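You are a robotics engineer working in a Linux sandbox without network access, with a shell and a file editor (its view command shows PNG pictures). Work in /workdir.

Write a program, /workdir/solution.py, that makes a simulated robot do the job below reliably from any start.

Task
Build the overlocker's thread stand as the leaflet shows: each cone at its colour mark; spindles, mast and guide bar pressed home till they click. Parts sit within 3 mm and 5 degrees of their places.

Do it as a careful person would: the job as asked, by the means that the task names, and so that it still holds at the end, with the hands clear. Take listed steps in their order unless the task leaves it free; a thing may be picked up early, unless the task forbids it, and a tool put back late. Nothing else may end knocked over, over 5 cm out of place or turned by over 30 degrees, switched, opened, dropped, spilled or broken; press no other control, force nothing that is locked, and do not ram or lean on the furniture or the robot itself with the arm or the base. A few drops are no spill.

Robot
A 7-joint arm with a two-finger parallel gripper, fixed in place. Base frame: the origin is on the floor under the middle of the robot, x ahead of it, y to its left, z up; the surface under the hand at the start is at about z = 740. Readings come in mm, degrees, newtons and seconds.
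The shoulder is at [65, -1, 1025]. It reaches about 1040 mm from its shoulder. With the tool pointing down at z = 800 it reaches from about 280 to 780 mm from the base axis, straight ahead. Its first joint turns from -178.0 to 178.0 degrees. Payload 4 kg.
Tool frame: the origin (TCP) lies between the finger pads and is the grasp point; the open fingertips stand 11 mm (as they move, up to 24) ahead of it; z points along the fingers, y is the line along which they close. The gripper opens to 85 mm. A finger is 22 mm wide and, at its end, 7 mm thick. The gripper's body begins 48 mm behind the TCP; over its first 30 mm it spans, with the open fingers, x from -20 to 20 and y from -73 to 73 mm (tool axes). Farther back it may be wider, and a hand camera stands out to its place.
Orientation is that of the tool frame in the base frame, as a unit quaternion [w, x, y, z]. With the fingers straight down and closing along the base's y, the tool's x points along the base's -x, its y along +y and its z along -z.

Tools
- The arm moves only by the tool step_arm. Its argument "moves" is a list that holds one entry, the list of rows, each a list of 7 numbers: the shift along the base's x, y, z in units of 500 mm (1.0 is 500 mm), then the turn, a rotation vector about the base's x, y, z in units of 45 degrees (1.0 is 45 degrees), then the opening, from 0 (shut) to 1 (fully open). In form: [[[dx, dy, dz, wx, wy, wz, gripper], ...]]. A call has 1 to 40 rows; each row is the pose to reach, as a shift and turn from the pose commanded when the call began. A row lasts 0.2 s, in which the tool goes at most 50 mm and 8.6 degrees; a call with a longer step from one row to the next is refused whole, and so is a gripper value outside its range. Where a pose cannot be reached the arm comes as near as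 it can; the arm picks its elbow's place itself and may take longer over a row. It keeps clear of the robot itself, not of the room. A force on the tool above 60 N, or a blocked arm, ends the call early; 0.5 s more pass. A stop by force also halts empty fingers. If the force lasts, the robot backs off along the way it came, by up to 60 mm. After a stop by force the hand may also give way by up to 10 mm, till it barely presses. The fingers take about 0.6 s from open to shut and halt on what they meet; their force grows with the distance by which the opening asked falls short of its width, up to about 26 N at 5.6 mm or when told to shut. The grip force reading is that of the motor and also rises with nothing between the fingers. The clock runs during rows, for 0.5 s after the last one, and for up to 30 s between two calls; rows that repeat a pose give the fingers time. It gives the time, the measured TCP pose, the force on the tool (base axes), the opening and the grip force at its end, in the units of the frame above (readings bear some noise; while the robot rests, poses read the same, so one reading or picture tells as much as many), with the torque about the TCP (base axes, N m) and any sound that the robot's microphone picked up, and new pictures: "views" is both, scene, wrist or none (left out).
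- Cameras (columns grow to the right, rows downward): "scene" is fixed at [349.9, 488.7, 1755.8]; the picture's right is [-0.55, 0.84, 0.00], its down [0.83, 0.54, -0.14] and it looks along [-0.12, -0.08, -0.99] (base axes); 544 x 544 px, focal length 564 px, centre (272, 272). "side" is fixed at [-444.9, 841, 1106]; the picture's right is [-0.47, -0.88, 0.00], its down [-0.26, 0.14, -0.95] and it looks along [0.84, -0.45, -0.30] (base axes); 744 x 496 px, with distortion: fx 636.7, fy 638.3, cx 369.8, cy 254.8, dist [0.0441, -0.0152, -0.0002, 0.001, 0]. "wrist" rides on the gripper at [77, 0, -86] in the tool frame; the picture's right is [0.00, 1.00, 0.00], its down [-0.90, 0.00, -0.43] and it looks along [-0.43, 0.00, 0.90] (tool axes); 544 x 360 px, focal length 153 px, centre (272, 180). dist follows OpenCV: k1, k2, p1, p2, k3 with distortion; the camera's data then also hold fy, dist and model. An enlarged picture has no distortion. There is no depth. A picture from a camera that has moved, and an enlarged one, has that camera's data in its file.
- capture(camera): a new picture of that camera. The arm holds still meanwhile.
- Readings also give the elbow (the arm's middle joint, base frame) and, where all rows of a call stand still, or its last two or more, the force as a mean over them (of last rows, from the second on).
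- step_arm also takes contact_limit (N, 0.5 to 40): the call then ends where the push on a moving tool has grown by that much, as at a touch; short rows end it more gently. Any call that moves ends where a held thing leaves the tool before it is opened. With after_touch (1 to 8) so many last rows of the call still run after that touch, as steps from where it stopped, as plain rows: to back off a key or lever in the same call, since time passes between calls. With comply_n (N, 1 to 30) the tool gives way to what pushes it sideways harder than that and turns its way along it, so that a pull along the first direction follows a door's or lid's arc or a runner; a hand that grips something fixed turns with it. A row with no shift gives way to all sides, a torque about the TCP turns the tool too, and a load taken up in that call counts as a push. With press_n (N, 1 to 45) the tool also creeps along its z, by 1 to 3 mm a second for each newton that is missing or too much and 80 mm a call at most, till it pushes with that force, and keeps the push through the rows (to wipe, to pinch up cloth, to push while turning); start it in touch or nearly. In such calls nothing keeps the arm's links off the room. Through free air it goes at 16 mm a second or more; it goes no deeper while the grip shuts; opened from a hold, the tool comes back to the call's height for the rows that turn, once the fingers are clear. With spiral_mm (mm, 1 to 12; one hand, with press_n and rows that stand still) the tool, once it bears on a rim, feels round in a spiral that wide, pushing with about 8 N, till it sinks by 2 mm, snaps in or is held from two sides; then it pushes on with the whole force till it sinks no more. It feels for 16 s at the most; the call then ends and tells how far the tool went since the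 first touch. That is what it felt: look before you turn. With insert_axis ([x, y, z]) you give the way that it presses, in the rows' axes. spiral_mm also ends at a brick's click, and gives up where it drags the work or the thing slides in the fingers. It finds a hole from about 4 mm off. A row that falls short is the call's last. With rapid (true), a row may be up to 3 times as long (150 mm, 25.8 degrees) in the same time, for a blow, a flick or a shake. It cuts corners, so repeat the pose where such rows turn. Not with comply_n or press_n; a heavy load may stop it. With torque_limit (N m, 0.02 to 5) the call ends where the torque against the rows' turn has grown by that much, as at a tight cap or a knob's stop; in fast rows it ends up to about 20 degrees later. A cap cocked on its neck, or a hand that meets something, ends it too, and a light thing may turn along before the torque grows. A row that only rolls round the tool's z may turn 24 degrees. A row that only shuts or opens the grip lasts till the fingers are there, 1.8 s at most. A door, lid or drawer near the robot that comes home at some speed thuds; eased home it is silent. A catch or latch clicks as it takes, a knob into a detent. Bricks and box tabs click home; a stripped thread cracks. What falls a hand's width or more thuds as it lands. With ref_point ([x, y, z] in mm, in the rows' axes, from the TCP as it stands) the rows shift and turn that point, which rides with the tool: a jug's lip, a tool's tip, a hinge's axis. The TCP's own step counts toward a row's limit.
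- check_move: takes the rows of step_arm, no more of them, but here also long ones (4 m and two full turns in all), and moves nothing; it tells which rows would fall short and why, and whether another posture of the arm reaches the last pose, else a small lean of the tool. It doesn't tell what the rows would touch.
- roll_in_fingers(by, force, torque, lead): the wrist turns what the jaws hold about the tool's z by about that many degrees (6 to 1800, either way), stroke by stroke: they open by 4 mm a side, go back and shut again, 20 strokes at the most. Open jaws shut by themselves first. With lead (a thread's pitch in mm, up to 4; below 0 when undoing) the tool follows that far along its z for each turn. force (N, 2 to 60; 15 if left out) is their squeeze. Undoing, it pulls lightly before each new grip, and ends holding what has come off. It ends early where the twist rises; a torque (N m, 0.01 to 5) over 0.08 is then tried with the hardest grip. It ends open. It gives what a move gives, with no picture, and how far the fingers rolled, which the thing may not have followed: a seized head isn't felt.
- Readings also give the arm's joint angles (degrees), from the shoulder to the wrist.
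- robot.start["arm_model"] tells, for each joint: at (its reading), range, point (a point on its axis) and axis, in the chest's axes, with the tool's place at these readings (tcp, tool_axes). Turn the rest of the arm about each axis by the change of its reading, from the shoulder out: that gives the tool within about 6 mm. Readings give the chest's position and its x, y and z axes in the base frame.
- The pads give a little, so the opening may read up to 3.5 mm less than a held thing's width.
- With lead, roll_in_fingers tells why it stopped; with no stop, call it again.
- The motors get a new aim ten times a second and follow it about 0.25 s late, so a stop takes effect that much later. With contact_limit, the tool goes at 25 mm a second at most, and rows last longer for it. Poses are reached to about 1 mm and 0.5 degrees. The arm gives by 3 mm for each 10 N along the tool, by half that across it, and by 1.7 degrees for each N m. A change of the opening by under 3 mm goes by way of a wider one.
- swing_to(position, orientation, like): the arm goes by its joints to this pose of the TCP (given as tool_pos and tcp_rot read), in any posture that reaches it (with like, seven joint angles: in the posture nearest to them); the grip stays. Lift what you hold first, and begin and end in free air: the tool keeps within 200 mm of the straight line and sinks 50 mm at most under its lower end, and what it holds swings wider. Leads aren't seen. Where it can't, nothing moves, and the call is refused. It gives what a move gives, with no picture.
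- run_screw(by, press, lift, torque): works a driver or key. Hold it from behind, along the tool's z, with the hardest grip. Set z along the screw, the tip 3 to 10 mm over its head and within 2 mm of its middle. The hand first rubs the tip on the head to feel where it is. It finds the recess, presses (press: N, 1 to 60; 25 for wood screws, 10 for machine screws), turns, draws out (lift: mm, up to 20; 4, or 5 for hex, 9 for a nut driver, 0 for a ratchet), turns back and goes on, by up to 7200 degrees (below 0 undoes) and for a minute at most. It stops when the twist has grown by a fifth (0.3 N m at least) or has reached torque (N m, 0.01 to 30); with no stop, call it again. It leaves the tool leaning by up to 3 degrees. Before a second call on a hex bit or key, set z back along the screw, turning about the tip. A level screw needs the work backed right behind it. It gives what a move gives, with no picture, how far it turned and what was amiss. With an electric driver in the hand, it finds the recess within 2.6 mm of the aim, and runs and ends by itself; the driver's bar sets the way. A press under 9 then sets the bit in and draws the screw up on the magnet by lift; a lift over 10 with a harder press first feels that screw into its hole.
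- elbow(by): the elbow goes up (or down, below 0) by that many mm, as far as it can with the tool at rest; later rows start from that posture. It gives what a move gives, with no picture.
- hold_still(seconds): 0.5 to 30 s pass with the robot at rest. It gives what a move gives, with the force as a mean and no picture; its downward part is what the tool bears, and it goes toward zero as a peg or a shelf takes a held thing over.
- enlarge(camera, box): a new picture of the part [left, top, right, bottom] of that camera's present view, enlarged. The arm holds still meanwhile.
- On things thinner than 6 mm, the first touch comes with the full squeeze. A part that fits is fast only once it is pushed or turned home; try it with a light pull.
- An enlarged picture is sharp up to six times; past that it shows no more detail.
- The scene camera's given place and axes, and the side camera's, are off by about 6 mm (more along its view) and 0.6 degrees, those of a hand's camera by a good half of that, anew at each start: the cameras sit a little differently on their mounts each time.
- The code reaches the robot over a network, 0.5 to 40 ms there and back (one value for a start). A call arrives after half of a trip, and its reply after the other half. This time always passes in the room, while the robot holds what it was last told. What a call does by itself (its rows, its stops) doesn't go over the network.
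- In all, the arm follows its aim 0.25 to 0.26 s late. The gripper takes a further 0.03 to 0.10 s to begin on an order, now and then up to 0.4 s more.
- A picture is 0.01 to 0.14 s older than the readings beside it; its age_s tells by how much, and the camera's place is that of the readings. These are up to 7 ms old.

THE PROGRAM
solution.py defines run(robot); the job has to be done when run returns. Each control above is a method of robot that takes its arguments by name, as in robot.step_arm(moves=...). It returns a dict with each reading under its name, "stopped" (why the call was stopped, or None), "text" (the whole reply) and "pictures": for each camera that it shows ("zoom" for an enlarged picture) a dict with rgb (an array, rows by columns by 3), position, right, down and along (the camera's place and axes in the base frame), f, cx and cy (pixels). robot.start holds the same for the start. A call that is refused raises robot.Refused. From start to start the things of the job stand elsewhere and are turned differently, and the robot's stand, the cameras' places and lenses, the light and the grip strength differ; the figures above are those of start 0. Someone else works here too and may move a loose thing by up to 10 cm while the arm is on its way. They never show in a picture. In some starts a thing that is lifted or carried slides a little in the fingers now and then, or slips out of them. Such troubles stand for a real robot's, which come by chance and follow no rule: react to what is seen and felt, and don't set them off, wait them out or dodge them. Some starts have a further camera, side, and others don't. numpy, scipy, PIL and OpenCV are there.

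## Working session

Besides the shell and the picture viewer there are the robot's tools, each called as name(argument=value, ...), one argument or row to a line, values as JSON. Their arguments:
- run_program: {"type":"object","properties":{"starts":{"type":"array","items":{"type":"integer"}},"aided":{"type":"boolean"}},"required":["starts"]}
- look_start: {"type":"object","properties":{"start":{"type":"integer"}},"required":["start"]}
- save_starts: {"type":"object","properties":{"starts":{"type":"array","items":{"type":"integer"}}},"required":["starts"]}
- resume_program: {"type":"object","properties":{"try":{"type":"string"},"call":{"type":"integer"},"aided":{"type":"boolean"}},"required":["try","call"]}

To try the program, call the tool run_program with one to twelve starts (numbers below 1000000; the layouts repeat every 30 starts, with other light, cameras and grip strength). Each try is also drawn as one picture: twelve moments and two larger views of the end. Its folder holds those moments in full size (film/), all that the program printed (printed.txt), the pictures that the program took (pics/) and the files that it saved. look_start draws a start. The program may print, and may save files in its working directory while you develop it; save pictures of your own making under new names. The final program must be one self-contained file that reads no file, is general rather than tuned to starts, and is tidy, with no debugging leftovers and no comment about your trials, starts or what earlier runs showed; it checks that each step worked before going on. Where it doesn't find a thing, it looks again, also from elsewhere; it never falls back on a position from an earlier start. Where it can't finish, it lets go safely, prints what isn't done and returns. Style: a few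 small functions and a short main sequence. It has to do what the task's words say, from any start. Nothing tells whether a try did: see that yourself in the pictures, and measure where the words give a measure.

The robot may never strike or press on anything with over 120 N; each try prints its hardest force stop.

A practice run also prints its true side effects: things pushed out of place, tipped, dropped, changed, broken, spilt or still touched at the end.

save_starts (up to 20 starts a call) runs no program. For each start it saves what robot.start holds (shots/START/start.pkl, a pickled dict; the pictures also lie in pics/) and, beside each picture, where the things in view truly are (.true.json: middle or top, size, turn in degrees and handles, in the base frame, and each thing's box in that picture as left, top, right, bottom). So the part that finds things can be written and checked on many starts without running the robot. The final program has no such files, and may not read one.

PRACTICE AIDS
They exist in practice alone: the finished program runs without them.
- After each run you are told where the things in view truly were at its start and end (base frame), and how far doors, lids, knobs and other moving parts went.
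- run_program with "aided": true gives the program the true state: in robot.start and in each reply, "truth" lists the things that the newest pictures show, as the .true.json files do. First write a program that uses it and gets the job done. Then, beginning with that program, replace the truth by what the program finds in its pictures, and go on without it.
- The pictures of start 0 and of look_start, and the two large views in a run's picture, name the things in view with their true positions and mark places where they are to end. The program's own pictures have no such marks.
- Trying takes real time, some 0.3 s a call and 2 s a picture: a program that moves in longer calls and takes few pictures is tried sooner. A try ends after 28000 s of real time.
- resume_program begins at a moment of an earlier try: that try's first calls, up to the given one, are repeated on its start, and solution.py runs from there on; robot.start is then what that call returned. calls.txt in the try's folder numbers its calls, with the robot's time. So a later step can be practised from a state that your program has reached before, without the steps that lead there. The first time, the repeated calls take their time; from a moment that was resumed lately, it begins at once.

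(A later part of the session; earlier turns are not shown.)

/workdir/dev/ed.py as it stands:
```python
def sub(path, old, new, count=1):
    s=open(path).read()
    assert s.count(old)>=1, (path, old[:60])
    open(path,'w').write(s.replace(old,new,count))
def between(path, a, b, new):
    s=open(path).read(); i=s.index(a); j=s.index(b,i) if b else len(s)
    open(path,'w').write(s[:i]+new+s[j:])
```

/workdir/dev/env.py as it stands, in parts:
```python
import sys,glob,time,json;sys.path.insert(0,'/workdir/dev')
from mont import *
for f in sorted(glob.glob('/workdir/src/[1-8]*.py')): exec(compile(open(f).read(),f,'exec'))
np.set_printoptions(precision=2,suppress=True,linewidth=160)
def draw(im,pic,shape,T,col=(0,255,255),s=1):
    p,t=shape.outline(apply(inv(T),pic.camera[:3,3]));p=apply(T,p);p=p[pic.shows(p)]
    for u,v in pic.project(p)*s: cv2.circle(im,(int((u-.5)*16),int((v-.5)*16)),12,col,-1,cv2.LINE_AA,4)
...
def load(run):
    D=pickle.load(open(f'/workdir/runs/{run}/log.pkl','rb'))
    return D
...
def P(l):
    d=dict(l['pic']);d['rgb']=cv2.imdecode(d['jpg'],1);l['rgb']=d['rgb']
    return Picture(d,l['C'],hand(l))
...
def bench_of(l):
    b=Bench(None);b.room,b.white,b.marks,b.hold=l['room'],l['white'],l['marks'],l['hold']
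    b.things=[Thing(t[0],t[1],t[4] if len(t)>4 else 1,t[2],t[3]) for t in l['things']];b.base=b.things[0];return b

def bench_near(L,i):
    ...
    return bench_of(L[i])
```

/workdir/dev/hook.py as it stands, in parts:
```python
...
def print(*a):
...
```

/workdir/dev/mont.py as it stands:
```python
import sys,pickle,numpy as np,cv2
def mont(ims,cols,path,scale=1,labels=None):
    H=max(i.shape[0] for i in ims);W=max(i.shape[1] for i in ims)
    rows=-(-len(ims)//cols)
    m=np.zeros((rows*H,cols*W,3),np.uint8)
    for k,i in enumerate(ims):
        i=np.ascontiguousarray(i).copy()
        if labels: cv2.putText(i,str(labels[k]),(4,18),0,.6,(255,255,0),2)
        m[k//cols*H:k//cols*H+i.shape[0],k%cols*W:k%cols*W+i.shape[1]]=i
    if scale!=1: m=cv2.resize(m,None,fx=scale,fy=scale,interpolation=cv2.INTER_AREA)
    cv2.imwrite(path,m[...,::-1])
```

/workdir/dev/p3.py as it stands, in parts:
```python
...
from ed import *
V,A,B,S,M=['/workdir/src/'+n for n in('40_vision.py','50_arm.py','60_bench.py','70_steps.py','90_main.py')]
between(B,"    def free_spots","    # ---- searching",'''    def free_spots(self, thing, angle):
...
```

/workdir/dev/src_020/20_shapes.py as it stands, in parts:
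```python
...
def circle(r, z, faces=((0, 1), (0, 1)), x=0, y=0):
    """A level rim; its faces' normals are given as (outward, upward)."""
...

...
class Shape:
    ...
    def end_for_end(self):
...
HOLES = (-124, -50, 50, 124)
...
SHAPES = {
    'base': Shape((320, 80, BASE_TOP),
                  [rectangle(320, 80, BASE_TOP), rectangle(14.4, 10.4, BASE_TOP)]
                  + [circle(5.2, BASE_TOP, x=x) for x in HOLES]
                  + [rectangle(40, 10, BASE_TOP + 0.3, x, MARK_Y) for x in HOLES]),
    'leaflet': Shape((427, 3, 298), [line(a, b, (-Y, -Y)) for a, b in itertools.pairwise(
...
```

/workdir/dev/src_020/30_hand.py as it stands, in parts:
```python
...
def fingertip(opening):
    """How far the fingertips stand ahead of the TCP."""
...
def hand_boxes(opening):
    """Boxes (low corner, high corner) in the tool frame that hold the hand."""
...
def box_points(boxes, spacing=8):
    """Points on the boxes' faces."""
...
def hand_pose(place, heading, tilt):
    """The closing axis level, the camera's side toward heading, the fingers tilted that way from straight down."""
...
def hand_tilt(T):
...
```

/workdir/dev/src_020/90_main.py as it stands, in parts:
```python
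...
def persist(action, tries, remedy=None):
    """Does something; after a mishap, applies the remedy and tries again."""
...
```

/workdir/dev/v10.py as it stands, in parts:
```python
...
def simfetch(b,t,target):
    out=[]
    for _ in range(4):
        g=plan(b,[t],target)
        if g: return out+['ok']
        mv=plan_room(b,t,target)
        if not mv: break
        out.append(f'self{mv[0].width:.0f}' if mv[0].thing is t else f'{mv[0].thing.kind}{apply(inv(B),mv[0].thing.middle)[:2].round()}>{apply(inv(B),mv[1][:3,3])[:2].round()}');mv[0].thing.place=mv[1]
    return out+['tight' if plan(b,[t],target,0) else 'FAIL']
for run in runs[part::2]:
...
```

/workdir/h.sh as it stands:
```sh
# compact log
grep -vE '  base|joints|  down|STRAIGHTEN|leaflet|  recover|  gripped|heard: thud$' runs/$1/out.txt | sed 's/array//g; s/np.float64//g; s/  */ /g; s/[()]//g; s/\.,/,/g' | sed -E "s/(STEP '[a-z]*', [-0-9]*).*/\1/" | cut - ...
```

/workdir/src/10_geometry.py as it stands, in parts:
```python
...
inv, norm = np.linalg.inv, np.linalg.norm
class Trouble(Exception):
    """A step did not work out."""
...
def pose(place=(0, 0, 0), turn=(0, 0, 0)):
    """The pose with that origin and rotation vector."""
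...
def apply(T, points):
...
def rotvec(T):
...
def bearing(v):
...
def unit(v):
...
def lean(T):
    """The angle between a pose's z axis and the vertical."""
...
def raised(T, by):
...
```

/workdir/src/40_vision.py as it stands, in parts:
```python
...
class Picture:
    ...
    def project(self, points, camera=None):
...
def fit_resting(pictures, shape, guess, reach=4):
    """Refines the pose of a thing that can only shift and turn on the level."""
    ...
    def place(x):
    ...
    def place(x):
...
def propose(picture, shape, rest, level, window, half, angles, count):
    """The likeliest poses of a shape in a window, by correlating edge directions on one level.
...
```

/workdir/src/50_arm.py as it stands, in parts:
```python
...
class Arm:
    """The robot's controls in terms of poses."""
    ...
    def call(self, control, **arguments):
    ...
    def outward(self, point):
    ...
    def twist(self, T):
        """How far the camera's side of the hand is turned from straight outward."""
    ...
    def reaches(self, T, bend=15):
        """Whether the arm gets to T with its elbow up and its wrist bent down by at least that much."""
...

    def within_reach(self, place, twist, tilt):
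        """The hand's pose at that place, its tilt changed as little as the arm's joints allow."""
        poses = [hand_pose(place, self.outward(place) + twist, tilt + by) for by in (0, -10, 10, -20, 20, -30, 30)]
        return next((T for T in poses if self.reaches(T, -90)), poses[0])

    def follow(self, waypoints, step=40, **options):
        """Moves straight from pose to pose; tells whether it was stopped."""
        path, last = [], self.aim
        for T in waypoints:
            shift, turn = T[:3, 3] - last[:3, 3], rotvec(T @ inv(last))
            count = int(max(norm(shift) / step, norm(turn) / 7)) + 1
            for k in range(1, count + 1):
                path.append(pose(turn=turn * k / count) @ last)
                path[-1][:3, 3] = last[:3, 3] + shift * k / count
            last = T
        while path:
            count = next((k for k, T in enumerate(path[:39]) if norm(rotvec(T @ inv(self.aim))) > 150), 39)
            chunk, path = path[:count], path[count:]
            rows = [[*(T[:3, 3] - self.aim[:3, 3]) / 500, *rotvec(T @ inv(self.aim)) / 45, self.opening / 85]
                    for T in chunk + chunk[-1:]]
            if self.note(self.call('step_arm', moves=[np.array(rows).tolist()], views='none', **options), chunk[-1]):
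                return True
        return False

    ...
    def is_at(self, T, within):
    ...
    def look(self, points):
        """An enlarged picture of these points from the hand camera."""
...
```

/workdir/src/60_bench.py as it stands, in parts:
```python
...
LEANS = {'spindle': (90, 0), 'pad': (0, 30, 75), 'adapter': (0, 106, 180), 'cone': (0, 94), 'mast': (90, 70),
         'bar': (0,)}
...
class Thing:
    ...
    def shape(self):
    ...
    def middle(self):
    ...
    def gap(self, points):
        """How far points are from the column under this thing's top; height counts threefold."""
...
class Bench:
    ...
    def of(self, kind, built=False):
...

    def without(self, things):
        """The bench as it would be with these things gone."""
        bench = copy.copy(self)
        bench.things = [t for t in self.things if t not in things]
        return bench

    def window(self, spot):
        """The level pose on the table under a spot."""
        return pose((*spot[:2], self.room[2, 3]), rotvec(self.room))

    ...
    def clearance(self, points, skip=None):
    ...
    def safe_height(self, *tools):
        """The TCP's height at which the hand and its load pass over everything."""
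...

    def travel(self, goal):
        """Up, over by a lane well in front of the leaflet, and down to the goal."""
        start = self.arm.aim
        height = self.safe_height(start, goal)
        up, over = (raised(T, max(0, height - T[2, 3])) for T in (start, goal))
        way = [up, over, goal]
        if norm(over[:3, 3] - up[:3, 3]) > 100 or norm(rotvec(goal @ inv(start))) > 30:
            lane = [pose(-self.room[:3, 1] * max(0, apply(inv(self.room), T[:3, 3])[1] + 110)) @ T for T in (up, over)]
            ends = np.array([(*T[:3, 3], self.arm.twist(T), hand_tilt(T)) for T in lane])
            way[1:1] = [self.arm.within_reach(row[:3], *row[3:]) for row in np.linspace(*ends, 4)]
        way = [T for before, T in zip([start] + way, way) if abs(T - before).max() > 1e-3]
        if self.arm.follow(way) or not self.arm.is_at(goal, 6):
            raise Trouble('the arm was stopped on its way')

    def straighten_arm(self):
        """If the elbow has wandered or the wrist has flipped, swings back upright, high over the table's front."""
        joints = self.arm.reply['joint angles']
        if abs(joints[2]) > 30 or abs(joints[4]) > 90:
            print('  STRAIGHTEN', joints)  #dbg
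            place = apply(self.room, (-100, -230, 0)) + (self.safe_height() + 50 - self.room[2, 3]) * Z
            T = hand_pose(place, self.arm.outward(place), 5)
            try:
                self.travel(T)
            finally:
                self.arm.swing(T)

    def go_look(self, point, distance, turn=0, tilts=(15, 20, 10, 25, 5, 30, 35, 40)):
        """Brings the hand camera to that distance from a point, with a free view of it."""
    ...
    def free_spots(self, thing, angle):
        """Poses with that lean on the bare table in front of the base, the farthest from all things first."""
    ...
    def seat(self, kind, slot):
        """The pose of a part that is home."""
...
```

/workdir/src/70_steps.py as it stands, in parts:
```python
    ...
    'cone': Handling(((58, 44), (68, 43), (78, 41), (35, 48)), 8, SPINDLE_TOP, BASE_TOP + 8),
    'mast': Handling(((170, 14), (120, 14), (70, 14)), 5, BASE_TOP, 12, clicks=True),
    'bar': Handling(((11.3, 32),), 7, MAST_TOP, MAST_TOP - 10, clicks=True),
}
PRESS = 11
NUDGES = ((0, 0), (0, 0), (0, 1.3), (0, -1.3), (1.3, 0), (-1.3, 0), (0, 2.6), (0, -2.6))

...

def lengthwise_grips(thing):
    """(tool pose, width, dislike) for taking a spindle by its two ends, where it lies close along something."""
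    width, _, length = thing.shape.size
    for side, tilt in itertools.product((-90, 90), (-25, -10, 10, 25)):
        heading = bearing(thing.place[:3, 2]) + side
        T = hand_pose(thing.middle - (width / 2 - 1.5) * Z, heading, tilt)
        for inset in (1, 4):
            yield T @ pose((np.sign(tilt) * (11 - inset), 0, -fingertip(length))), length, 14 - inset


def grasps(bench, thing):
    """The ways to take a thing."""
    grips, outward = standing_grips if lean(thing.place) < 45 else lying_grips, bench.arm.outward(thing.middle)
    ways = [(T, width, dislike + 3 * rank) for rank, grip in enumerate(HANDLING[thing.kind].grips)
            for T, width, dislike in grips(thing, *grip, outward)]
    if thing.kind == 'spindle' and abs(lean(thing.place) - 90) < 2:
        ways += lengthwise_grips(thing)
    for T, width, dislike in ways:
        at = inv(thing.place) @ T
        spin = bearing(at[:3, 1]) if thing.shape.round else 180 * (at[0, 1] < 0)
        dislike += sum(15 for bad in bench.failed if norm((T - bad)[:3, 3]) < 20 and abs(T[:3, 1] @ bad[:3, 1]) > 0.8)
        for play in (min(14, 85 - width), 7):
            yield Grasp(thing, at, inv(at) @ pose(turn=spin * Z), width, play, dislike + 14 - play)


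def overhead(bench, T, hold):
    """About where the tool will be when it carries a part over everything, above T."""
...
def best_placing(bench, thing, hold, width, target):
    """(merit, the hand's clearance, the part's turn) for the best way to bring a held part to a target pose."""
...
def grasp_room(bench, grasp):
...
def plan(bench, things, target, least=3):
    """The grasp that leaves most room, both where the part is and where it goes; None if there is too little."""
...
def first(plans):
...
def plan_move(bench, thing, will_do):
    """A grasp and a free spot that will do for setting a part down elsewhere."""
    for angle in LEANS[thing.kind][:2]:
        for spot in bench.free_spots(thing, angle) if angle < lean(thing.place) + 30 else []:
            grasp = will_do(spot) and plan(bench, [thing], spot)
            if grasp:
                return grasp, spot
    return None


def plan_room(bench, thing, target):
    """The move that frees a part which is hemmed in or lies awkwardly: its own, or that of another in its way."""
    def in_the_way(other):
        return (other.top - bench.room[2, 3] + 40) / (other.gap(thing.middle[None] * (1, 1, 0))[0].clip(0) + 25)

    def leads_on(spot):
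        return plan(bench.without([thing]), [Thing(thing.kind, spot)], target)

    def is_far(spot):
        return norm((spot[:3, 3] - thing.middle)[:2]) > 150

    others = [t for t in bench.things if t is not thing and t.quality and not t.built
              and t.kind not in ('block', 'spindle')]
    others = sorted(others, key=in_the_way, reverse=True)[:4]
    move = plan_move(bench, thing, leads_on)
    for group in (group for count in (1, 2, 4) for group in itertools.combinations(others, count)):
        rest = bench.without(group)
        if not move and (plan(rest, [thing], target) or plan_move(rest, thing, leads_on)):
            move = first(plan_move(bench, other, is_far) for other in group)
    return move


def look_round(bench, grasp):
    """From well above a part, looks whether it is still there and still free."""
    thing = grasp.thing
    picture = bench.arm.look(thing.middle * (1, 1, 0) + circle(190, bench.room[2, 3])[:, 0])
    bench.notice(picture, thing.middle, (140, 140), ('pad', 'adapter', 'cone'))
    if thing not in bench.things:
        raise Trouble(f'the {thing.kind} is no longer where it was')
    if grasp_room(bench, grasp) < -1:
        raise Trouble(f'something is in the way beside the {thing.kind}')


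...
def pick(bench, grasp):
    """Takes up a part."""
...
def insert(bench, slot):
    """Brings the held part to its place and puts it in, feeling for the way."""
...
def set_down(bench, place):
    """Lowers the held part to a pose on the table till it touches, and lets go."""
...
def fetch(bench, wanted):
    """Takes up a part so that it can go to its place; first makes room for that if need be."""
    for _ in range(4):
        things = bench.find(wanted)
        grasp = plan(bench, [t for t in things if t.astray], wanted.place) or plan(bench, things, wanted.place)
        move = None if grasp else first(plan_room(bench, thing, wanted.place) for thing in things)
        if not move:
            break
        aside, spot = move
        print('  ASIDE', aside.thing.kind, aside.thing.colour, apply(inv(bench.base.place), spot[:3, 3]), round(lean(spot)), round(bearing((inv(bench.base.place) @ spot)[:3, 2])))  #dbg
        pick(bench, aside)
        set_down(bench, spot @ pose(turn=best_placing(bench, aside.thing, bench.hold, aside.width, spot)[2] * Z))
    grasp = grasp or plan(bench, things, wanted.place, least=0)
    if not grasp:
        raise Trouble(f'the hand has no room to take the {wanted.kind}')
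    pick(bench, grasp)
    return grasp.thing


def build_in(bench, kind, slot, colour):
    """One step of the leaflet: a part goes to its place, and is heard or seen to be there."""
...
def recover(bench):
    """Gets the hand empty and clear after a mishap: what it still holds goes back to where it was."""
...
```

```bash
cat /tmp/a0 /tmp/a1 | sed 's/np.int64//g'
```

```text
start4 mast 0 90 [-64. -78.] 176 ['FAIL'] gap 22 base 27
start6 adapter 124 106 [  74. -105.] 85 ['FAIL'] gap 20 bar 58
start6 mast 0 90 [-65. -70.] -173 ['FAIL'] gap 9 base 22
start6 adapter -124 106 [ -2. -73.] -91 ['FAIL'] gap 11 base 54
start8 adapter -124 106 [ 139. -138.] -100 ['FAIL'] gap 12 bar 46
start8 adapter -50 106 [-86. -74.] 17 ['FAIL'] gap 11 adapter 39
start8 adapter -124 106 [ 126. -125.] 94 ['FAIL'] gap 22 bar 44
start8 adapter -50 106 [-158.  -78.] 20 ['FAIL'] gap 21 base 40
start8 adapter 50 106 [  -8. -133.] 165 ['FAIL'] gap 7 bar 44
start5 adapter 50 106 [-42. -95.] -80 ['FAIL'] gap 33 base 61
start5 mast 0 90 [ -59. -200.] 179 ['FAIL'] gap 11 bar 7
start5 adapter 124 106 [ 157. -132.] -21 ['FAIL'] gap 10 block 48
start5 adapter -50 106 [ 93. -66.] -145 ['FAIL'] gap 1 base 38
start5 cone 50 94 [-88. -67.] 179 ['FAIL'] gap 2 base 182
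start7 adapter -50 106 [-81. -65.] -30 ['FAIL'] gap 1 base 22
start7 mast 0 90 [ -59. -147.] 179 ['tight'] gap 9 bar 16
start7 adapter -124 106 [-66. -70.] 136 ['FAIL'] gap 10 base 22
start7 adapter 50 106 [ 136. -132.] 95 ['FAIL'] gap 9 bar 27
start9 cone 50 94 [-228.    6.] 26 ['FAIL'] gap 14 base 47
start9 adapter -50 106 [-74. -99.] 51 ['FAIL'] gap 13 adapter 30
```

```bash
kill -- -$(cat /tmp/bash_jobs.1000/50ac98cc5e5e/pid); cd /workdir; cat > dev/p4.py <<'E'
import sys;sys.path.insert(0,'/workdir/dev')
from ed import *
V,A,B,S,M=['/workdir/src/'+n for n in('40_vision.py','50_arm.py','60_bench.py','70_steps.py','90_main.py')]
sub(S,"    for angle in LEANS[thing.kind][:2]:\n","    for angle in SET_DOWN_LEANS.get(thing.kind, LEANS[thing.kind][:2]):\n")
sub(S,"PRESS = 11\n","# A squat part that is let go with a slight lean rights itself.\nSET_DOWN_LEANS = {'pad': (0, 35), 'adapter': (0, 30, 40, 106)}\nPRESS = 11\n")
sub(S,"        return plan(bench.without([thing]), [Thing(thing.kind, spot)], target)","        return lean(spot) < lean(thing.place) - 30 or plan(bench.without([thing]), [Thing(thing.kind, spot)], target)")
sub(S,"[2] * Z))\n    grasp = grasp or","[2] * Z))\n        if aside.thing in things:\n            aside.thing.quality = 0\n    grasp = grasp or")
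between(B,"    def travel","    def straighten_arm",'''    def travel(self, goal):
        """Up, over by a lane well in front of the leaflet, and down to the goal."""
        arm, start = self.arm, self.arm.aim
        height = self.safe_height(start, goal)
        up, over = (raised(T, max(0, height - T[2, 3])) for T in (start, goal))
        way = [up, over]
        if norm(over[:3, 3] - up[:3, 3]) > 100 or norm(rotvec(goal @ inv(start))) > 30:
            lane = [pose(-self.room[:3, 1] * max(0, apply(inv(self.room), T[:3, 3])[1] + 110)) @ T for T in way]
            ends = np.array([(*T[:3, 3], arm.twist(T), hand_tilt(T)) for T in lane])
            way[1:1] = [hand_pose(place, arm.outward(place) + twist, tilt)
                        for *place, twist, tilt in np.linspace(*ends, 4)]
        way = [arm.within_reach(T) for T in way] + [goal]
        way = [T for before, T in zip([start] + way, way) if abs(T - before).max() > 1e-3]
        if arm.follow(way) or not arm.is_at(goal, 6):
            raise Trouble('the arm was stopped on its way')

''')
between(A,"    def within_reach","    def follow",'''    def within_reach(self, T):
        """That pose, with the hand tilted otherwise if the arm's joints call for it."""
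        poses = (T @ pose(turn=by * Y) for by in (0, -10, 10, -20, 20, -30, 30))
        return next((tilted for tilted in poses if self.reaches(tilted, -90)), T)

''')
sub('/workdir/dev/v10.py',"mv[0].thing.place=mv[1]\n","mv[0].thing.place=mv[1] if not 1<lean(mv[1])<45 else pose((*mv[1][:2,3],b.room[2,3]))\n")
E
python3 dev/p4.py; cat > dev/z3.py <<'E'
from env import *
D=load('017_start5');L=D['log']
class R: start=D['start']
b=bench_of(L[10]);b.arm=Arm(R);B=b.base.place
STEPS=[(kind, slot, mark if kind == 'cone' else None) for kind in ('spindle', 'pad', 'adapter', 'cone') for mark, slot in enumerate(HOLES)]
for kind,slot,col in STEPS:
    t=[t for t in b.of(kind) if t.colour==col][0];t.place,t.built=b.seat(kind,slot),True
t=b.of('mast')[0];print(apply(inv(B),t.middle),apply(inv(B),b.of('bar')[0].middle),apply(inv(B),b.arm.shoulder))
for c in ((-59,-200),(-64,-78)):
  rest=t.shape.rest(90);t.place=B@pose((*c,0),89*Z)@pose(-apply(rest,t.shape.size[2]/2*Z)*(1,1,0))@rest
  for g in grasps(b,t):
    if g.play==7 and hand_tilt(g.tool)<-10: print(round(hand_tilt(g.tool)),round(b.arm.twist(g.tool)),b.arm.reaches(g.tool),b.arm.reaches(overhead(b,g.tool,g.hold)),b.arm.reaches(overhead(b,g.tool,g.hold),-90),round(grasp_room(b,g)),best_placing(b,t,g.hold,g.width,b.seat('mast',0))[1].__round__())
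E
python3 dev/z3.py
```

```text
[   4.97 -219.98    5.  ] [ -12.42 -174.19   10.  ] [ 131.07 -533.47  284.24]
-30 53 True True True -7 93
-20 53 True True True -7 -99
-30 -126 False True True -7 -99
-20 -126 False True True -7 -99
-30 59 True True True -7 -99
-20 59 True True True -7 -99
-30 -120 False True True -7 -99
-20 -120 False True True -7 -99
-30 65 True True True -7 -99
-20 66 True True True -7 -99
-30 -113 False True True -7 -99
-20 -113 False True True -7 -99
-30 60 True True True -15 93
-20 60 True True True -16 -99
-30 -119 True True True -15 -99
-20 -119 True True True -10 -99
-30 65 True True True -16 -99
-20 65 True True True -12 -99
-30 -114 True True True -14 -99
-20 -114 True True True -14 -99
-30 71 True True True -16 -99
-20 71 True True True -15 -99
-30 -108 True True True -13 -99
-20 -108 True True True -9 -99
```

```bash
cd /workdir; cat >> dev/z3.py <<'E'
print('----')
for c in ((-59,-200),(-64,-78)):
  t.place=B@pose((*c,0),89*Z)@pose(-apply(rest,t.shape.size[2]/2*Z)*(1,1,0))@rest
  bar=b.of('bar')[0]
  print([(apply(inv(B),s[:3,3])[:2].round(),bool(plan(b,[bar],s))) for s in b.free_spots(bar,0)])
  print(plan(b.without([bar]),[t],b.seat('mast',0)) is not None, [(apply(inv(B),Thing('mast',s).middle)[:2].round(),bool(plan(b,[t],s)),bool(plan(b.without([t]),[Thing('mast',s)],b.seat('mast',0)))) for s in b.free_spots(t,90)])
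  print([(round(hand_tilt(g.tool)),round(grasp_room(b,g))) for g in grasps(b,t) if g.play==7])
E
python3 dev/z3.py | sed -n '/----/,$p' | sed 's/array//g'
```

```text
----
[(([-183., -132.]), True), (([ -93., -133.]), True), (([  -3., -135.]), True), (([114., -97.]), False)]
True [(([  12., -115.]), False, True), (([  12., -115.]), False, True), (([-128., -113.]), False, True), (([ -72., -114.]), False, True), (([-155., -112.]), False, True), (([110., -97.]), False, True), (([165., -98.]), False, True), (([193., -99.]), False, True)]
[(-30, -7), (-20, -7), (0, -7), (15, -7), (30, -7), (-30, -7), (-20, -7), (0, -7), (15, -7), (30, -7), (-30, -7), (-20, -7), (0, -7), (15, -7), (30, -7), (-30, -7), (-20, -7), (0, -7), (15, -7), (30, -7), (-30, -7), (-20, -7), (0, -7), (15, -7), (30, -7), (-30, -7), (-20, -7), (0, -7), (15, -7), (30, -7)]
[(([-184., -212.]), True), (([-119., -153.]), True), (([ -56., -214.]), True), (([  -3., -135.]), True)]
False [(([  12., -115.]), False, True), (([  12., -115.]), False, True), (([-128., -113.]), False, True), (([ -72., -114.]), False, True), (([-155., -112.]), False, True), (([110., -97.]), False, True), (([165., -98.]), False, True), (([193., -99.]), False, True)]
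[(-30, -15), (-20, -16), (0, -16), (15, -10), (30, -15), (-30, -15), (-20, -10), (0, -16), (15, -16), (30, -15), (-30, -16), (-20, -12), (0, -15), (15, -15), (30, -14), (-30, -14), (-20, -14), (0, -15), (15, -9), (30, -16), (-30, -16), (-20, -15), (0, -4), (15, -3), (30, -13), (-30, -13), (-20, -9), (0, -4), (15, -15), (30, -16)]
```

```bash
cd /workdir; cat > dev/p5.py <<'E'
import sys;sys.path.insert(0,'/workdir/dev')
from ed import *
V,A,B,S,M=['/workdir/src/'+n for n in('40_vision.py','50_arm.py','60_bench.py','70_steps.py','90_main.py')]
between(S,"def plan_room","def look_round",'''def plan_own_move(bench, thing, target):
    """A grasp and a free spot that leave a part more upright, or such that it can go on to its target."""
    return plan_move(bench, thing, lambda spot: lean(spot) < lean(thing.place) - 30
                     or plan(bench.changed([thing]), [Thing(thing.kind, spot)], target))


def plan_room(bench, thing, target):
    """The move that frees a part which is hemmed in or lies awkwardly: its own, or that of another in its way."""
    def in_the_way(other):
        return (other.top - bench.room[2, 3] + 40) / (other.gap(thing.middle[None] * (1, 1, 0))[0].clip(0) + 25)

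    def frees(gone, come=()):
        then = bench.changed(gone, come)
        return plan(then, [thing], target) or plan_own_move(then, thing, target)

    def move_out(other, group):
        return plan_move(bench, other, lambda spot: frees(group, [Thing(other.kind, spot)]))

    others = [t for t in bench.things if t is not thing and t.quality and not t.built
              and t.kind not in ('block', 'spindle')]
    others = sorted(others, key=in_the_way, reverse=True)[:4]
    groups = (group for count in (1, 2, 3, 4) for group in itertools.combinations(others, count) if frees(group))
    return plan_own_move(bench, thing, target) or first(move_out(t, group) for group in groups for t in group)


''')
between(B,"    def without(self","    def window(",'''    def changed(self, gone, come=()):
        """The bench as it would be with some things gone and others come."""
        bench = copy.copy(self)
        bench.things = [t for t in self.things if t not in gone] + list(come)
        return bench

''')
sub(S,"((170, 14), (120, 14), (70, 14))","((170, 14), (120, 14), (70, 14), (225, 14), (20, 14))")
E
python3 dev/p5.py; cd dev;  (timeout 400 python3 v10.py adapter 10 0 > /tmp/a0 2>&1 & timeout 400 python3 v10.py cone,mast,adapter 8 1 > /tmp/a1 2>&1; wait); cat /tmp/a0 /tmp/a1 | sed 's/np.int64//g'
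```

```text
start4 adapter -50 106 [-110.  -76.] 31 ['FAIL'] gap 17 base 57
start6 adapter 124 106 [ -3. -73.] -155 ['FAIL'] gap 9 base 64
start6 adapter 50 106 [264.  53.] -58 ['cone[207.  10.]>[-268. -204.]', 'self38', 'ok'] gap 28 cone 5
start8 adapter 50 106 [  -0. -131.] 118 ['adapter[ 40. -97.]>[-312. -196.]', 'bar[  -7. -171.]>[-188. -142.]', 'self38', 'ok'] gap 6 bar 18
start8 adapter -50 106 [-120.  -68.] -174 ['FAIL'] gap 7 base 37
start8 adapter 124 106 [ 37. -64.] 24 ['FAIL'] gap 6 base 33
start8 adapter -50 106 [ -89. -123.] -40 ['adapter[-42. -98.]>[-244. -139.]', 'self38', 'ok'] gap 15 bar 5
start8 adapter 124 106 [ 36. -62.] 121 ['FAIL'] gap 1 base 29
start10 adapter -50 106 [-65. -76.] -179 ['FAIL'] gap 17 base 36
start5 adapter -50 106 [228. 103.] -103 ['FAIL'] gap 52 base 31
start7 cone 50 94 [-290.   91.] 16 ['FAIL'] gap 75 base 25
start7 adapter -124 106 [ 26. -92.] -111 ['adapter[  61. -105.]>[-292. -224.]', 'self38', 'ok'] gap 0 adapter 6
start11 adapter 50 106 [196. -32.] -19 ['cone[251. -66.]>[-264. -213.]', 'cone[ 144. -102.]>[-189. -112.]', 'self38', 'ok'] gap 12 base 36
[(('adapter', (0), 'ok', 1), 3), (('adapter', (106), 'FAIL', 1), 1), (('adapter', (106), 'ok', 2), 4), (('adapter', (106), 'ok', 3), 1), (('adapter', (106), 'ok', 4), 1), (('cone', (0), 'ok', 1), 6), (('cone', (94), 'FAIL', 1), 1), (('cone', (94), 'ok', 1), 5), (('cone', (94), 'ok', 2), 1), (('mast', 90, 'ok', 1), 8), (('mast', 90, 'ok', 2), 1)]
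```

```bash
cd /workdir; cat > dev/p6.py <<'E'
import sys;sys.path.insert(0,'/workdir/dev')
from ed import *
V,A,B,S,M=['/workdir/src/'+n for n in('40_vision.py','50_arm.py','60_bench.py','70_steps.py','90_main.py')]
between(S,"def lengthwise_grips","def grasps(",'''def lengthwise_grips(thing):
    """(tool pose, width, dislike) for taking a short part by its two ends, where it lies close along something."""
    (width, _, length), axis = thing.shape.size, thing.place[:3, 2]
    frame = pose(thing.middle, (lean(thing.place) - 90) * unit(np.cross(Z, axis)))
    for side, tilt, inset in itertools.product((-90, 90), (-25, -10, 10, 25), (0.1, 0.35)):
        T = frame @ hand_pose(-min(7, width / 2 - 1.5) * Z, bearing(axis) + side, tilt)
        yield T @ pose((np.sign(tilt) * (11 - inset * width), 0, -fingertip(length))), length, 14 - 10 * inset


''')
sub(S,"    if thing.kind == 'spindle' and abs(lean(thing.place) - 90) < 2:","    if thing.kind in ('spindle', 'adapter') and 85 < lean(thing.place) < 110:")
E
python3 dev/p6.py; cat > dev/e3.py <<'E'
LIMIT=900
def prepare(b,left):
    arm=b.arm
    for i,flip in ((0,1),(3,0),(16,1)):
        kind,slot,_=STEPS[i];target=b.seat(kind,slot)
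        try:
            t=b.of(kind)[0]
            if kind=='spindle':
                g=[g for g in grasps(b,t) if round(hand_tilt(g.tool))==50 and arm.reaches(g.tool) and grasp_room(b,g)>3][0]
                spot=[s for s in b.free_spots(t,90) if best_placing(b,t,g.hold,10,s)[1]>3 or 1][0]
                pick(b,g)
                for s in b.free_spots(t,90):
                    for turn in range(0,360,15):
                        T=s@pose(turn=turn*Z)@inv(b.hold)
                        if abs(T[2,1])<.1 and -45<hand_tilt(T)<0 and arm.reaches(T) and b.clearance(apply(T,box_points(hand_boxes(17))))>2: break
                    else: continue
                    break
                print('LAY',apply(inv(b.base.place),s[:3,3]),bearing((inv(b.base.place)@s)[:3,2]),hand_tilt(T))
                set_down(b,s@pose(turn=turn*Z));t.astray=True
                b.go_look(t.middle,200);arm.call('hold_still',seconds=10);arm.look(t.middle+circle(60,0)[:,0])
                print('   laid',apply(inv(b.base.place),t.middle),[(apply(inv(b.base.place),q['centre']).round(),q['tilt']) for q in arm.robot.last['truth'] if q['name']=='spindle'])
                others=[o for o in b.of('spindle') if o is not t]
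                for o in others: o.kind_=o.kind
            if flip: t.place=t.place@t.shape.end_for_end()
            global plan
            if kind=='spindle':
                p0=plan
                plan=lambda bench,things,*a,**k:p0(bench,[o for o in things if o.astray or o.kind!='spindle' or lean(o.place)>45],*a,**k)
                r0=b.find;b.find=lambda w:[o for o in r0(w) if o.astray] or r0(w)
            try: persist(lambda:build_in(b,*STEPS[i]),5,lambda:recover(b))
            finally:
                if kind=='spindle': plan=p0;del b.find
            print('   built',[(apply(inv(b.base.place),q['centre']).round(),q['tilt']) for q in arm.robot.last.get('truth') or [] if kind in q['name']])
        except Trouble as e:
            print('GAVE UP',e);recover(b)
    return []
E
sh mk.sh dev/e3.py
```

```text
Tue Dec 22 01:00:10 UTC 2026
```

run_program(
  starts=[12,13],
  aided=true,
)

```text
start 12: the program ran to its end; ended at 433 s after 204 calls; force stops 0; side effects: none; picture: runs/021_start12/film.png
truly, at the start (base frame, mm): thread stand base middle [385.0, 501.0, 752.0], turned -47.0 degrees; felt pad middle [9.0, 601.0, 744.0], turned -54.0 degrees; cone adapter middle [200.0, 509.0, 757.0], turned -175.0 degrees; yellow thread cone middle [482.0, 301.0, 794.0], turned 49.0 degrees; felt pad middle [80.0, 522.0, 744.0], turned -52.0 degrees; cone adapter middle [351.0, 361.0, 757.0], turned 170.0 degrees; red thread cone middle [123.0, 723.0, 794.0], turned 137.0 degrees; felt pad middle [79.0, 654.0, 744.0], turned 127.0 degrees; cone adapter middle [293.0, 426.0, 757.0], turned 107.0 degrees; black thread cone middle [168.0, 624.0, 794.0], turned 119.0 degrees; felt pad middle [219.0, 742.0, 744.0], turned 136.0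 degrees; cone adapter middle [635.0, 392.0, 757.0], turned 62.0 degrees; white thread cone middle [569.0, 335.0, 794.0], turned -158.0 degrees; spindle middle [380.0, 223.0, 781.0], turned 135.0 degrees; spindle middle [414.0, 257.0, 781.0], turned 135.0 degrees; spindle middle [414.0, 189.0, 781.0], turned 135.0 degrees
truly, at the end (base frame, mm): thread stand base middle [385.0, 501.0, 752.0], turned -47.0 degrees; felt pad middle [9.0, 601.0, 744.0], turned -54.0 degrees; cone adapter middle [200.0, 509.0, 757.0], turned -175.0 degrees; yellow thread cone middle [482.0, 301.0, 794.0], turned 49.0 degrees; felt pad middle [80.0, 522.0, 744.0], turned -52.0 degrees; cone adapter middle [351.0, 361.0, 757.0], turned 170.0 degrees; red thread cone middle [123.0, 723.0, 794.0], turned 137.0 degrees; felt pad middle [79.0, 654.0, 744.0], turned 127.0 degrees; cone adapter middle [292.0, 418.0, 757.0], turned 111.0 degrees; black thread cone middle [168.0, 624.0, 794.0], turned 119.0 degrees; felt pad middle [219.0, 742.0, 744.0], turned 136.0 degrees; cone adapter middle [635.0, 392.0, 757.0], turned 62.0 degrees; white thread cone middle [569.0, 335.0, 794.0], turned -158.0 degrees; spindle middle [300.0, 592.0, 789.0], turned -79.0 degrees; spindle middle [413.0, 257.0, 781.0], turned 135.0 degrees; spindle middle [414.0, 189.0, 781.0], turned 135.0 degrees

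start 13: the program ran to its end; ended at 257 s after 126 calls; force stops 0; side effects: none; picture: runs/021_start13/film.png
truly, at the start (base frame, mm): thread stand base middle [437.0, 561.0, 752.0], turned -49.0 degrees; felt pad middle [94.0, 647.0, 744.0], turned 173.0 degrees; cone adapter middle [284.0, 585.0, 757.0], turned 135.0 degrees; yellow thread cone middle [685.0, 381.0, 794.0], turned 113.0 degrees; felt pad middle [164.0, 585.0, 744.0], turned -2.0 degrees; cone adapter middle [359.0, 512.0, 757.0], turned 43.0 degrees; red thread cone middle [287.0, 853.0, 794.0], turned -32.0 degrees; felt pad middle [156.0, 731.0, 744.0], turned -110.0 degrees; cone adapter middle [519.0, 232.0, 757.0], turned -82.0 degrees; black thread cone middle [246.0, 767.0, 794.0], turned 126.0 degrees; felt pad middle [222.0, 661.0, 744.0], turned 152.0 degrees; cone adapter middle [396.0, 304.0, 757.0], turned 113.0 degrees; white thread cone middle [573.0, 378.0, 794.0], turned 145.0 degrees; spindle middle [450.0, 293.0, 781.0], turned 135.0 degrees; spindle middle [484.0, 327.0, 781.0], turned 135.0 degrees; spindle middle [484.0, 260.0, 781.0], turned 135.0 degrees
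truly, at the end (base frame, mm): thread stand base middle [437.0, 561.0, 752.0], turned -49.0 degrees; felt pad middle [94.0, 647.0, 744.0], turned 173.0 degrees; cone adapter middle [284.0, 585.0, 757.0], turned 135.0 degrees; yellow thread cone middle [685.0, 381.0, 794.0], turned 113.0 degrees; felt pad middle [164.0, 585.0, 744.0], turned -2.0 degrees; cone adapter middle [359.0, 512.0, 757.0], turned 43.0 degrees; red thread cone middle [287.0, 853.0, 794.0], turned -32.0 degrees; felt pad middle [156.0, 731.0, 744.0], turned -110.0 degrees; cone adapter middle [519.0, 232.0, 757.0], turned -82.0 degrees; black thread cone middle [246.0, 767.0, 794.0], turned 126.0 degrees; felt pad middle [222.0, 661.0, 744.0], turned 152.0 degrees; cone adapter middle [396.0, 304.0, 757.0], turned 113.0 degrees; white thread cone middle [573.0, 378.0, 794.0], turned 145.0 degrees; spindle middle [450.0, 293.0, 781.0], turned 135.0 degrees; spindle middle [484.0, 327.0, 781.0], turned 135.0 degrees; spindle middle [484.0, 260.0, 781.0], turned 135.0 degrees
```

```bash
cd /workdir; sh h.sh 021_start12 | cut -c1-190; sh h.sh 021_start13 | cut -c1-190
```

```text
[25|10] pick spindle [ 200.28 -192.26 41. ] tilt 50 twist -106 w 10 7 room 3
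[29|12] aim spindle 0.7 [ 0.47 -0.59 0. ]
[38|12] LAY [ 20.56 -96.47 4.92] -177.76451985922128 -40.01822570072487
[41|12] set down spindle 13.565212679983233
[49|13] laid [-16.41 -97.91 4.92] [[-17, -94, 5.], 90, [ 199, -143, 41.], 0, [ 248, -190, 41.], 0]
[49|13] STEP 'spindle', -124
[49|13] ASIDE spindle None [-276.54 -171.12 4.92] 90 -88
[49|13] pick spindle [-16.41 -97.91 4.92] tilt -10 twist -17 w 74.0 11.0 room 14
[53|15] aim spindle 0 [0. 0. 0.]
[53|15] TROUBLE the spindle is no longer where it was
[55|15] STEP 'spindle', -124
[57|16] suspects [[-17, -94, 7.], 90, 0.67]
[61|18] examine [-19.41 -93.82 -2.21] 91.6 -179 0.63 False
[61|18] resting 0.59 1.0 [-17.23 -94.32 4.92]
[63|18] pick spindle [-17.23 -94.32 4.92] tilt -30 twist 70 w 10 14 room 5
[67|20] aim spindle 0.83 [ 0.61 -0.6 0. ]
[80|22] hold [ 1.04 0.2 -0.26] [-0.18 -0.06 -0.27] 0.84 0.84 9.9 
[86|23] !! step_arm heard: snap
[89|23] built [[-124, -0, 49.], 0, [ 199, -144, 41.], 0, [ 248, -190, 41.], 0]
[91|23] pick spindle [ 199.48 -144.86 41. ] tilt 50 twist -106 w 10 14 room 6
[95|25] aim spindle 0.68 [-0.05 -0.29 0. ]
[103|25] LAY [ 47.48 -95.91 4.92] 2.1429432105636166 -40.10327373846352
[104|25] GAVE UP the arm was stopped on its way
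[106|25] set down spindle 4.401480183309673
[111|25] truth after spindle ['spindle', [-124, -0, 49.], 0, 'spindle', [ 198, -145, 41.], 0, 'spindle', [ 248, -190, 41.], 0]
[111|25] STEP 'mast', 0
[113|25] pick mast [ -8.93 -229.29 5. ] tilt -30 twist -107 w 14.0 14 room 6
[117|27] aim mast 0.75 [0.7 0.75 0. ]
[130|29] hold [-0.39 0.53 2.4 ] [ 0.1 -0.42 0.26] 0.71 0.8 13.9 
[143|30] press 6 [-0.07 1.55 10.67] [1.7 0.8 0.1]
[146|31] hold [-0.13 -0.34 -0.17] [0.06 0.14 0.02] 0.83 0.83 13.9 
[157|32] press 5 [ 0.46 1.86 10.74] [-0.2 1.3 1.5]
[159|32] TROUBLE this end of the mast does not click
[161|32] set down mast -2.1646999386978223
[166|32] truth after mast []
[166|32] STEP 'mast', 0
[168|32] pick mast [ -8.74 -228.87 5. ] tilt -30 twist 58 w 14.0 14 room 6
[172|34] aim mast 0.85 [-0.21 -1.04 0. ]
[183|36] hold [0.3 0.21 0.1 ] [-0.11 -0.2 -0.16] 0.71 0.71 14.0 
[193|37] press 4 [-0.3 0.53 16.39] [-0.2 -0.2 -1.1]
[197|37] !! step_arm heard: snap
[197|37] press 3 [ 0.37 2.32 13.45] [ 0.3 -0.1 5.2]
[200|37] built []
[204|38] seat [ 0.6 0.49 -0.25] 0.2 0.83
[204|38] The thread stand is built.
[27|10] pick spindle [ 211.87 -162.21 41. ] tilt 50 twist -106 w 10 14 room 3
[31|12] aim spindle 0 [0. 0. 0.]
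[31|12] GAVE UP the spindle is no longer where it was
[35|12] pick spindle [ 211.87 -162.21 41. ] tilt 50 twist -106 w 10 14 room 3
[39|14] aim spindle 0 [0. 0. 0.]
[39|14] GAVE UP the spindle is no longer where it was
[41|14] STEP 'mast', 0
[43|14] pick mast [ -11.23 -204.1 5. ] tilt -30 twist -108 w 14.0 14 room 6
[47|16] aim mast 0.74 [0.81 0.73 0. ]
[59|18] hold [-0.26 0.22 -0.87] [-0.06 0.28 -0.08] 0.78 0.78 13.9 
[70|19] press 6 [ 0. 0.51 13.49] [-1.1 1.5 0.6]
[73|20] hold [ 0.43 -0.01 3.69] [ 0.01 -0.92 0. ] 0.75 0.77 13.9 SLID
[86|21] press 6 [-0.57 2.17 11.55] [0.7 1.3 0.3]
[88|21] TROUBLE this end of the mast does not click
[90|21] set down mast -2.996277351576282
[95|21] truth after mast []
[95|21] STEP 'mast', 0
[95|21] pick mast [ -12.07 -203.08 5. ] tilt -30 twist 61 w 14.0 14 room 6
[100|23] aim mast 0.77 [-0.3 0.16 0. ]
[113|25] hold [-0.02 0.57 3.33] [-0.11 -0.76 -0.13] 0.75 0.84 14.1 SLID
[119|26] !! step_arm heard: snap
[122|26] built []
[126|27] seat [1.04 0.3 0.1 ] 0.1 0.85
[126|27] The thread stand is built.
```

```bash
cd /workdir; cat > dev/z4.py <<'E'
from env import *
sh=SHAPES['spindle'];ims=[]
cases=[('020_start11',[13,14],[16]),('020_start11',[22,23],[29]),('020_start11',[],[31]),('020_start11',[112,113],[115]),('021_start12',[16,17],[19]),('021_start12',[],[14]),('020_start10',[13,14],[])]
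for run,ex,aim in cases:
    L=load(run)['log']
    for idx in (ex,aim):
        if not idx: continue
        l=L[idx[0]];b=bench_near(L,idx[0]);ps=[P(L[i]) for i in idx]
        t=[t for t in l['truth'] if t['name']=='spindle' and t['tilt']>45]
        if not t: print('none',run,idx,l['tag']);continue
        c=np.array(t[0]['centre'],float);c[2]=b.room[2,3]
        rest=sh.rest(90);mid=pose(-apply(rest,37*Z)*(1,1,0))@rest
        gs=propose(ps[0],sh,rest,5,b.window(c),(12,12),np.arange(0,360,4),1)
        out=[]
        for g in (gs[0],gs[0]@sh.end_for_end()):
            r=max((fit_resting(ps,sh,g@pose((dx,0,dz)),3) for dx in(-1,0,1) for dz in(-2,0,2)),key=lambda r:r[1])
            out.append((round(bearing((inv(b.base.place)@r[0])[:3,2])),round(r[1],2),r[0]))
        print(run[-2:],idx,l['tag'],[o[:2] for o in out],t[0]['yaw'])
        if idx is aim:
          for o in out:
            im=cv2.resize(l['rgb'],None,fx=3,fy=3,interpolation=cv2.INTER_CUBIC);draw(im,ps[0],sh,o[2],s=3)
            u,v=ps[0].project(apply(o[2],37*Z))*3
            ims.append(cv2.getRectSubPix(im,(160,800),(float(u),float(v))))
mont(ims,12,'/workdir/pics/show.png')
E
python3 dev/z4.py | sed 's/np.float64//g'
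```

```text
11 [13, 14] examine [(-40, (0.7)), (140, (0.67))] -176.0
11 [16] aim_at [(140, (0.68)), (-40, (0.65))] -176.0
11 [22, 23] examine [(-4, (0.58)), (176, (0.6))] -140.0
11 [29] aim_at [(174, (0.63)), (-6, (0.57))] -140.0
11 [31] aim_at [(1, (0.76)), (-179, (0.84))] -134.0
11 [112, 113] examine [(-99, (0.57)), (80, (0.52))] 124.0
11 [115] aim_at [(-99, (0.66)), (80, (0.86))] 124.0
12 [16, 17] examine [(-178, (0.59)), (2, (0.59))] 44.0
12 [19] aim_at [(2, (0.68)), (-179, (0.78))] 44.0
12 [14] aim_at [(-179, (0.79)), (1, (0.76))] 44.0
10 [13, 14] examine [(173, (0.73)), (-7, (0.7))] 36.0
```

View /workdir/pics/show.png

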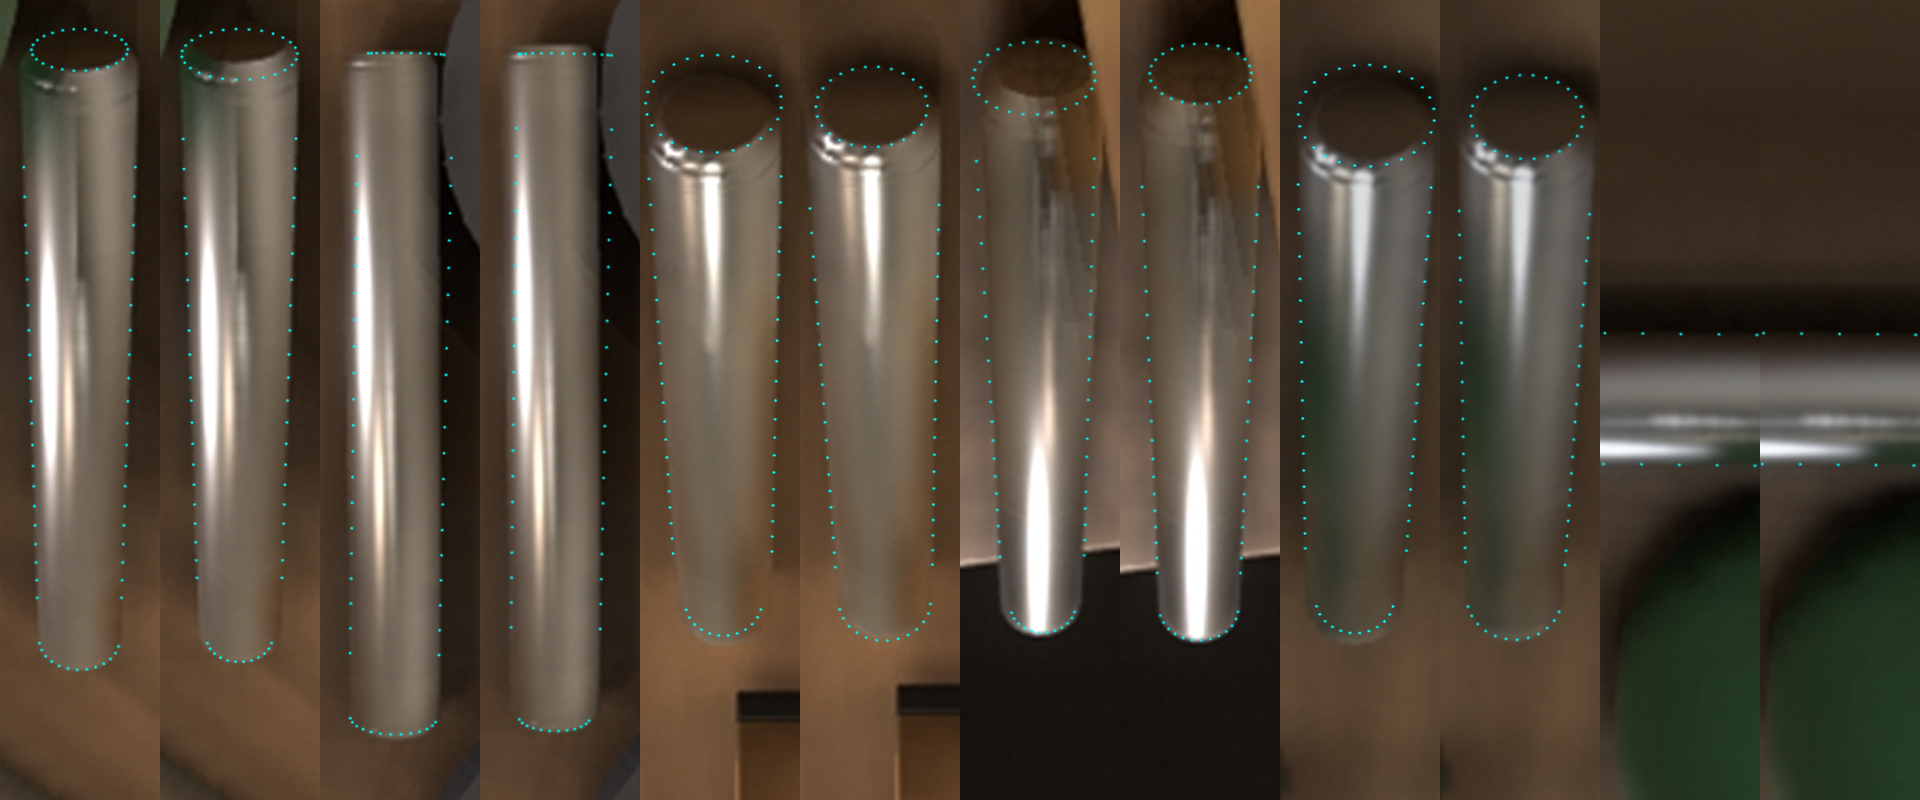

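```bash
cd /workdir; cat > dev/z5.py <<'E'
from env import *
for run in ('020_start11','021_start12','020_start10'):
    L=load(run)['log'];b=bench_of(L[10]);print(run,bearing(b.base.place[:3,0]))
    last=None
    for i,l in enumerate(L):
        t=[(t['centre'],t['yaw'],t['tilt'],t.get('foot_top_z')) for t in l['truth'] or [] if t['name']=='spindle' and (t['tilt']>3 or t['centre'][2]>785)]
        if t and t!=last and i<45: print(i,l['tag'],t);last=t
E
python3 dev/z5.py
```

```text
020_start11 -45.5779643749757
12 scan [([264.0, 458.0, 745.0], -176.0, 90, [738.0, 752.0])]
17 look_round [([49.0, 615.0, 745.0], -135.0, 90, [739.0, 751.0])]
18 aim_at [([41.0, 665.0, 745.0], 43.0, 90, [738.0, 752.0])]
19 scan [([33.0, 680.0, 745.0], -140.0, 90, [739.0, 751.0])]
30 look_round [([274.0, 304.0, 745.0], -134.0, 90, [739.0, 751.0])]
32 check_base [([152.0, 585.0, 915.0], -146.0, 1, [878.0, 952.0])]
33 measure_hold [([250.0, 628.0, 830.0], -146.0, 1, [793.0, 867.0])]
34 check_base [([229.0, 659.0, 808.0], -146.0, 10, [771.0, 846.0])]
35 measure_hold [([253.0, 632.0, 831.0], -146.0, 10, [794.0, 869.0])]
36 check_base [([224.0, 655.0, 806.0], -146.0, 1, [769.0, 843.0])]
37 look_round [([223.0, 655.0, 789.0], -146.0, 0, [752.0, 826.0])]
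021_start12 -47.180857095188365
12 prepare [([304.0, 449.0, 745.0], 44.0, 90, [738.0, 752.0])]
20 check_base [([227.0, 523.0, 916.0], -79.0, 1, [879.0, 953.0])]
21 measure_hold [([326.0, 563.0, 832.0], -79.0, 1, [795.0, 869.0])]
22 check_base [([300.0, 591.0, 811.0], -79.0, 1, [774.0, 848.0])]
23 look_round [([300.0, 591.0, 789.0], -79.0, 0, [752.0, 826.0])]
37 is_seen_in_place [([300.0, 592.0, 789.0], -79.0, 0, [752.0, 826.0])]
020_start10 -46.70512314432374
12 scan [([385.0, 453.0, 745.0], 36.0, 90, [738.0, 752.0])]
17 look_round [([384.0, 452.0, 745.0], 37.0, 90, [738.0, 752.0])]
```

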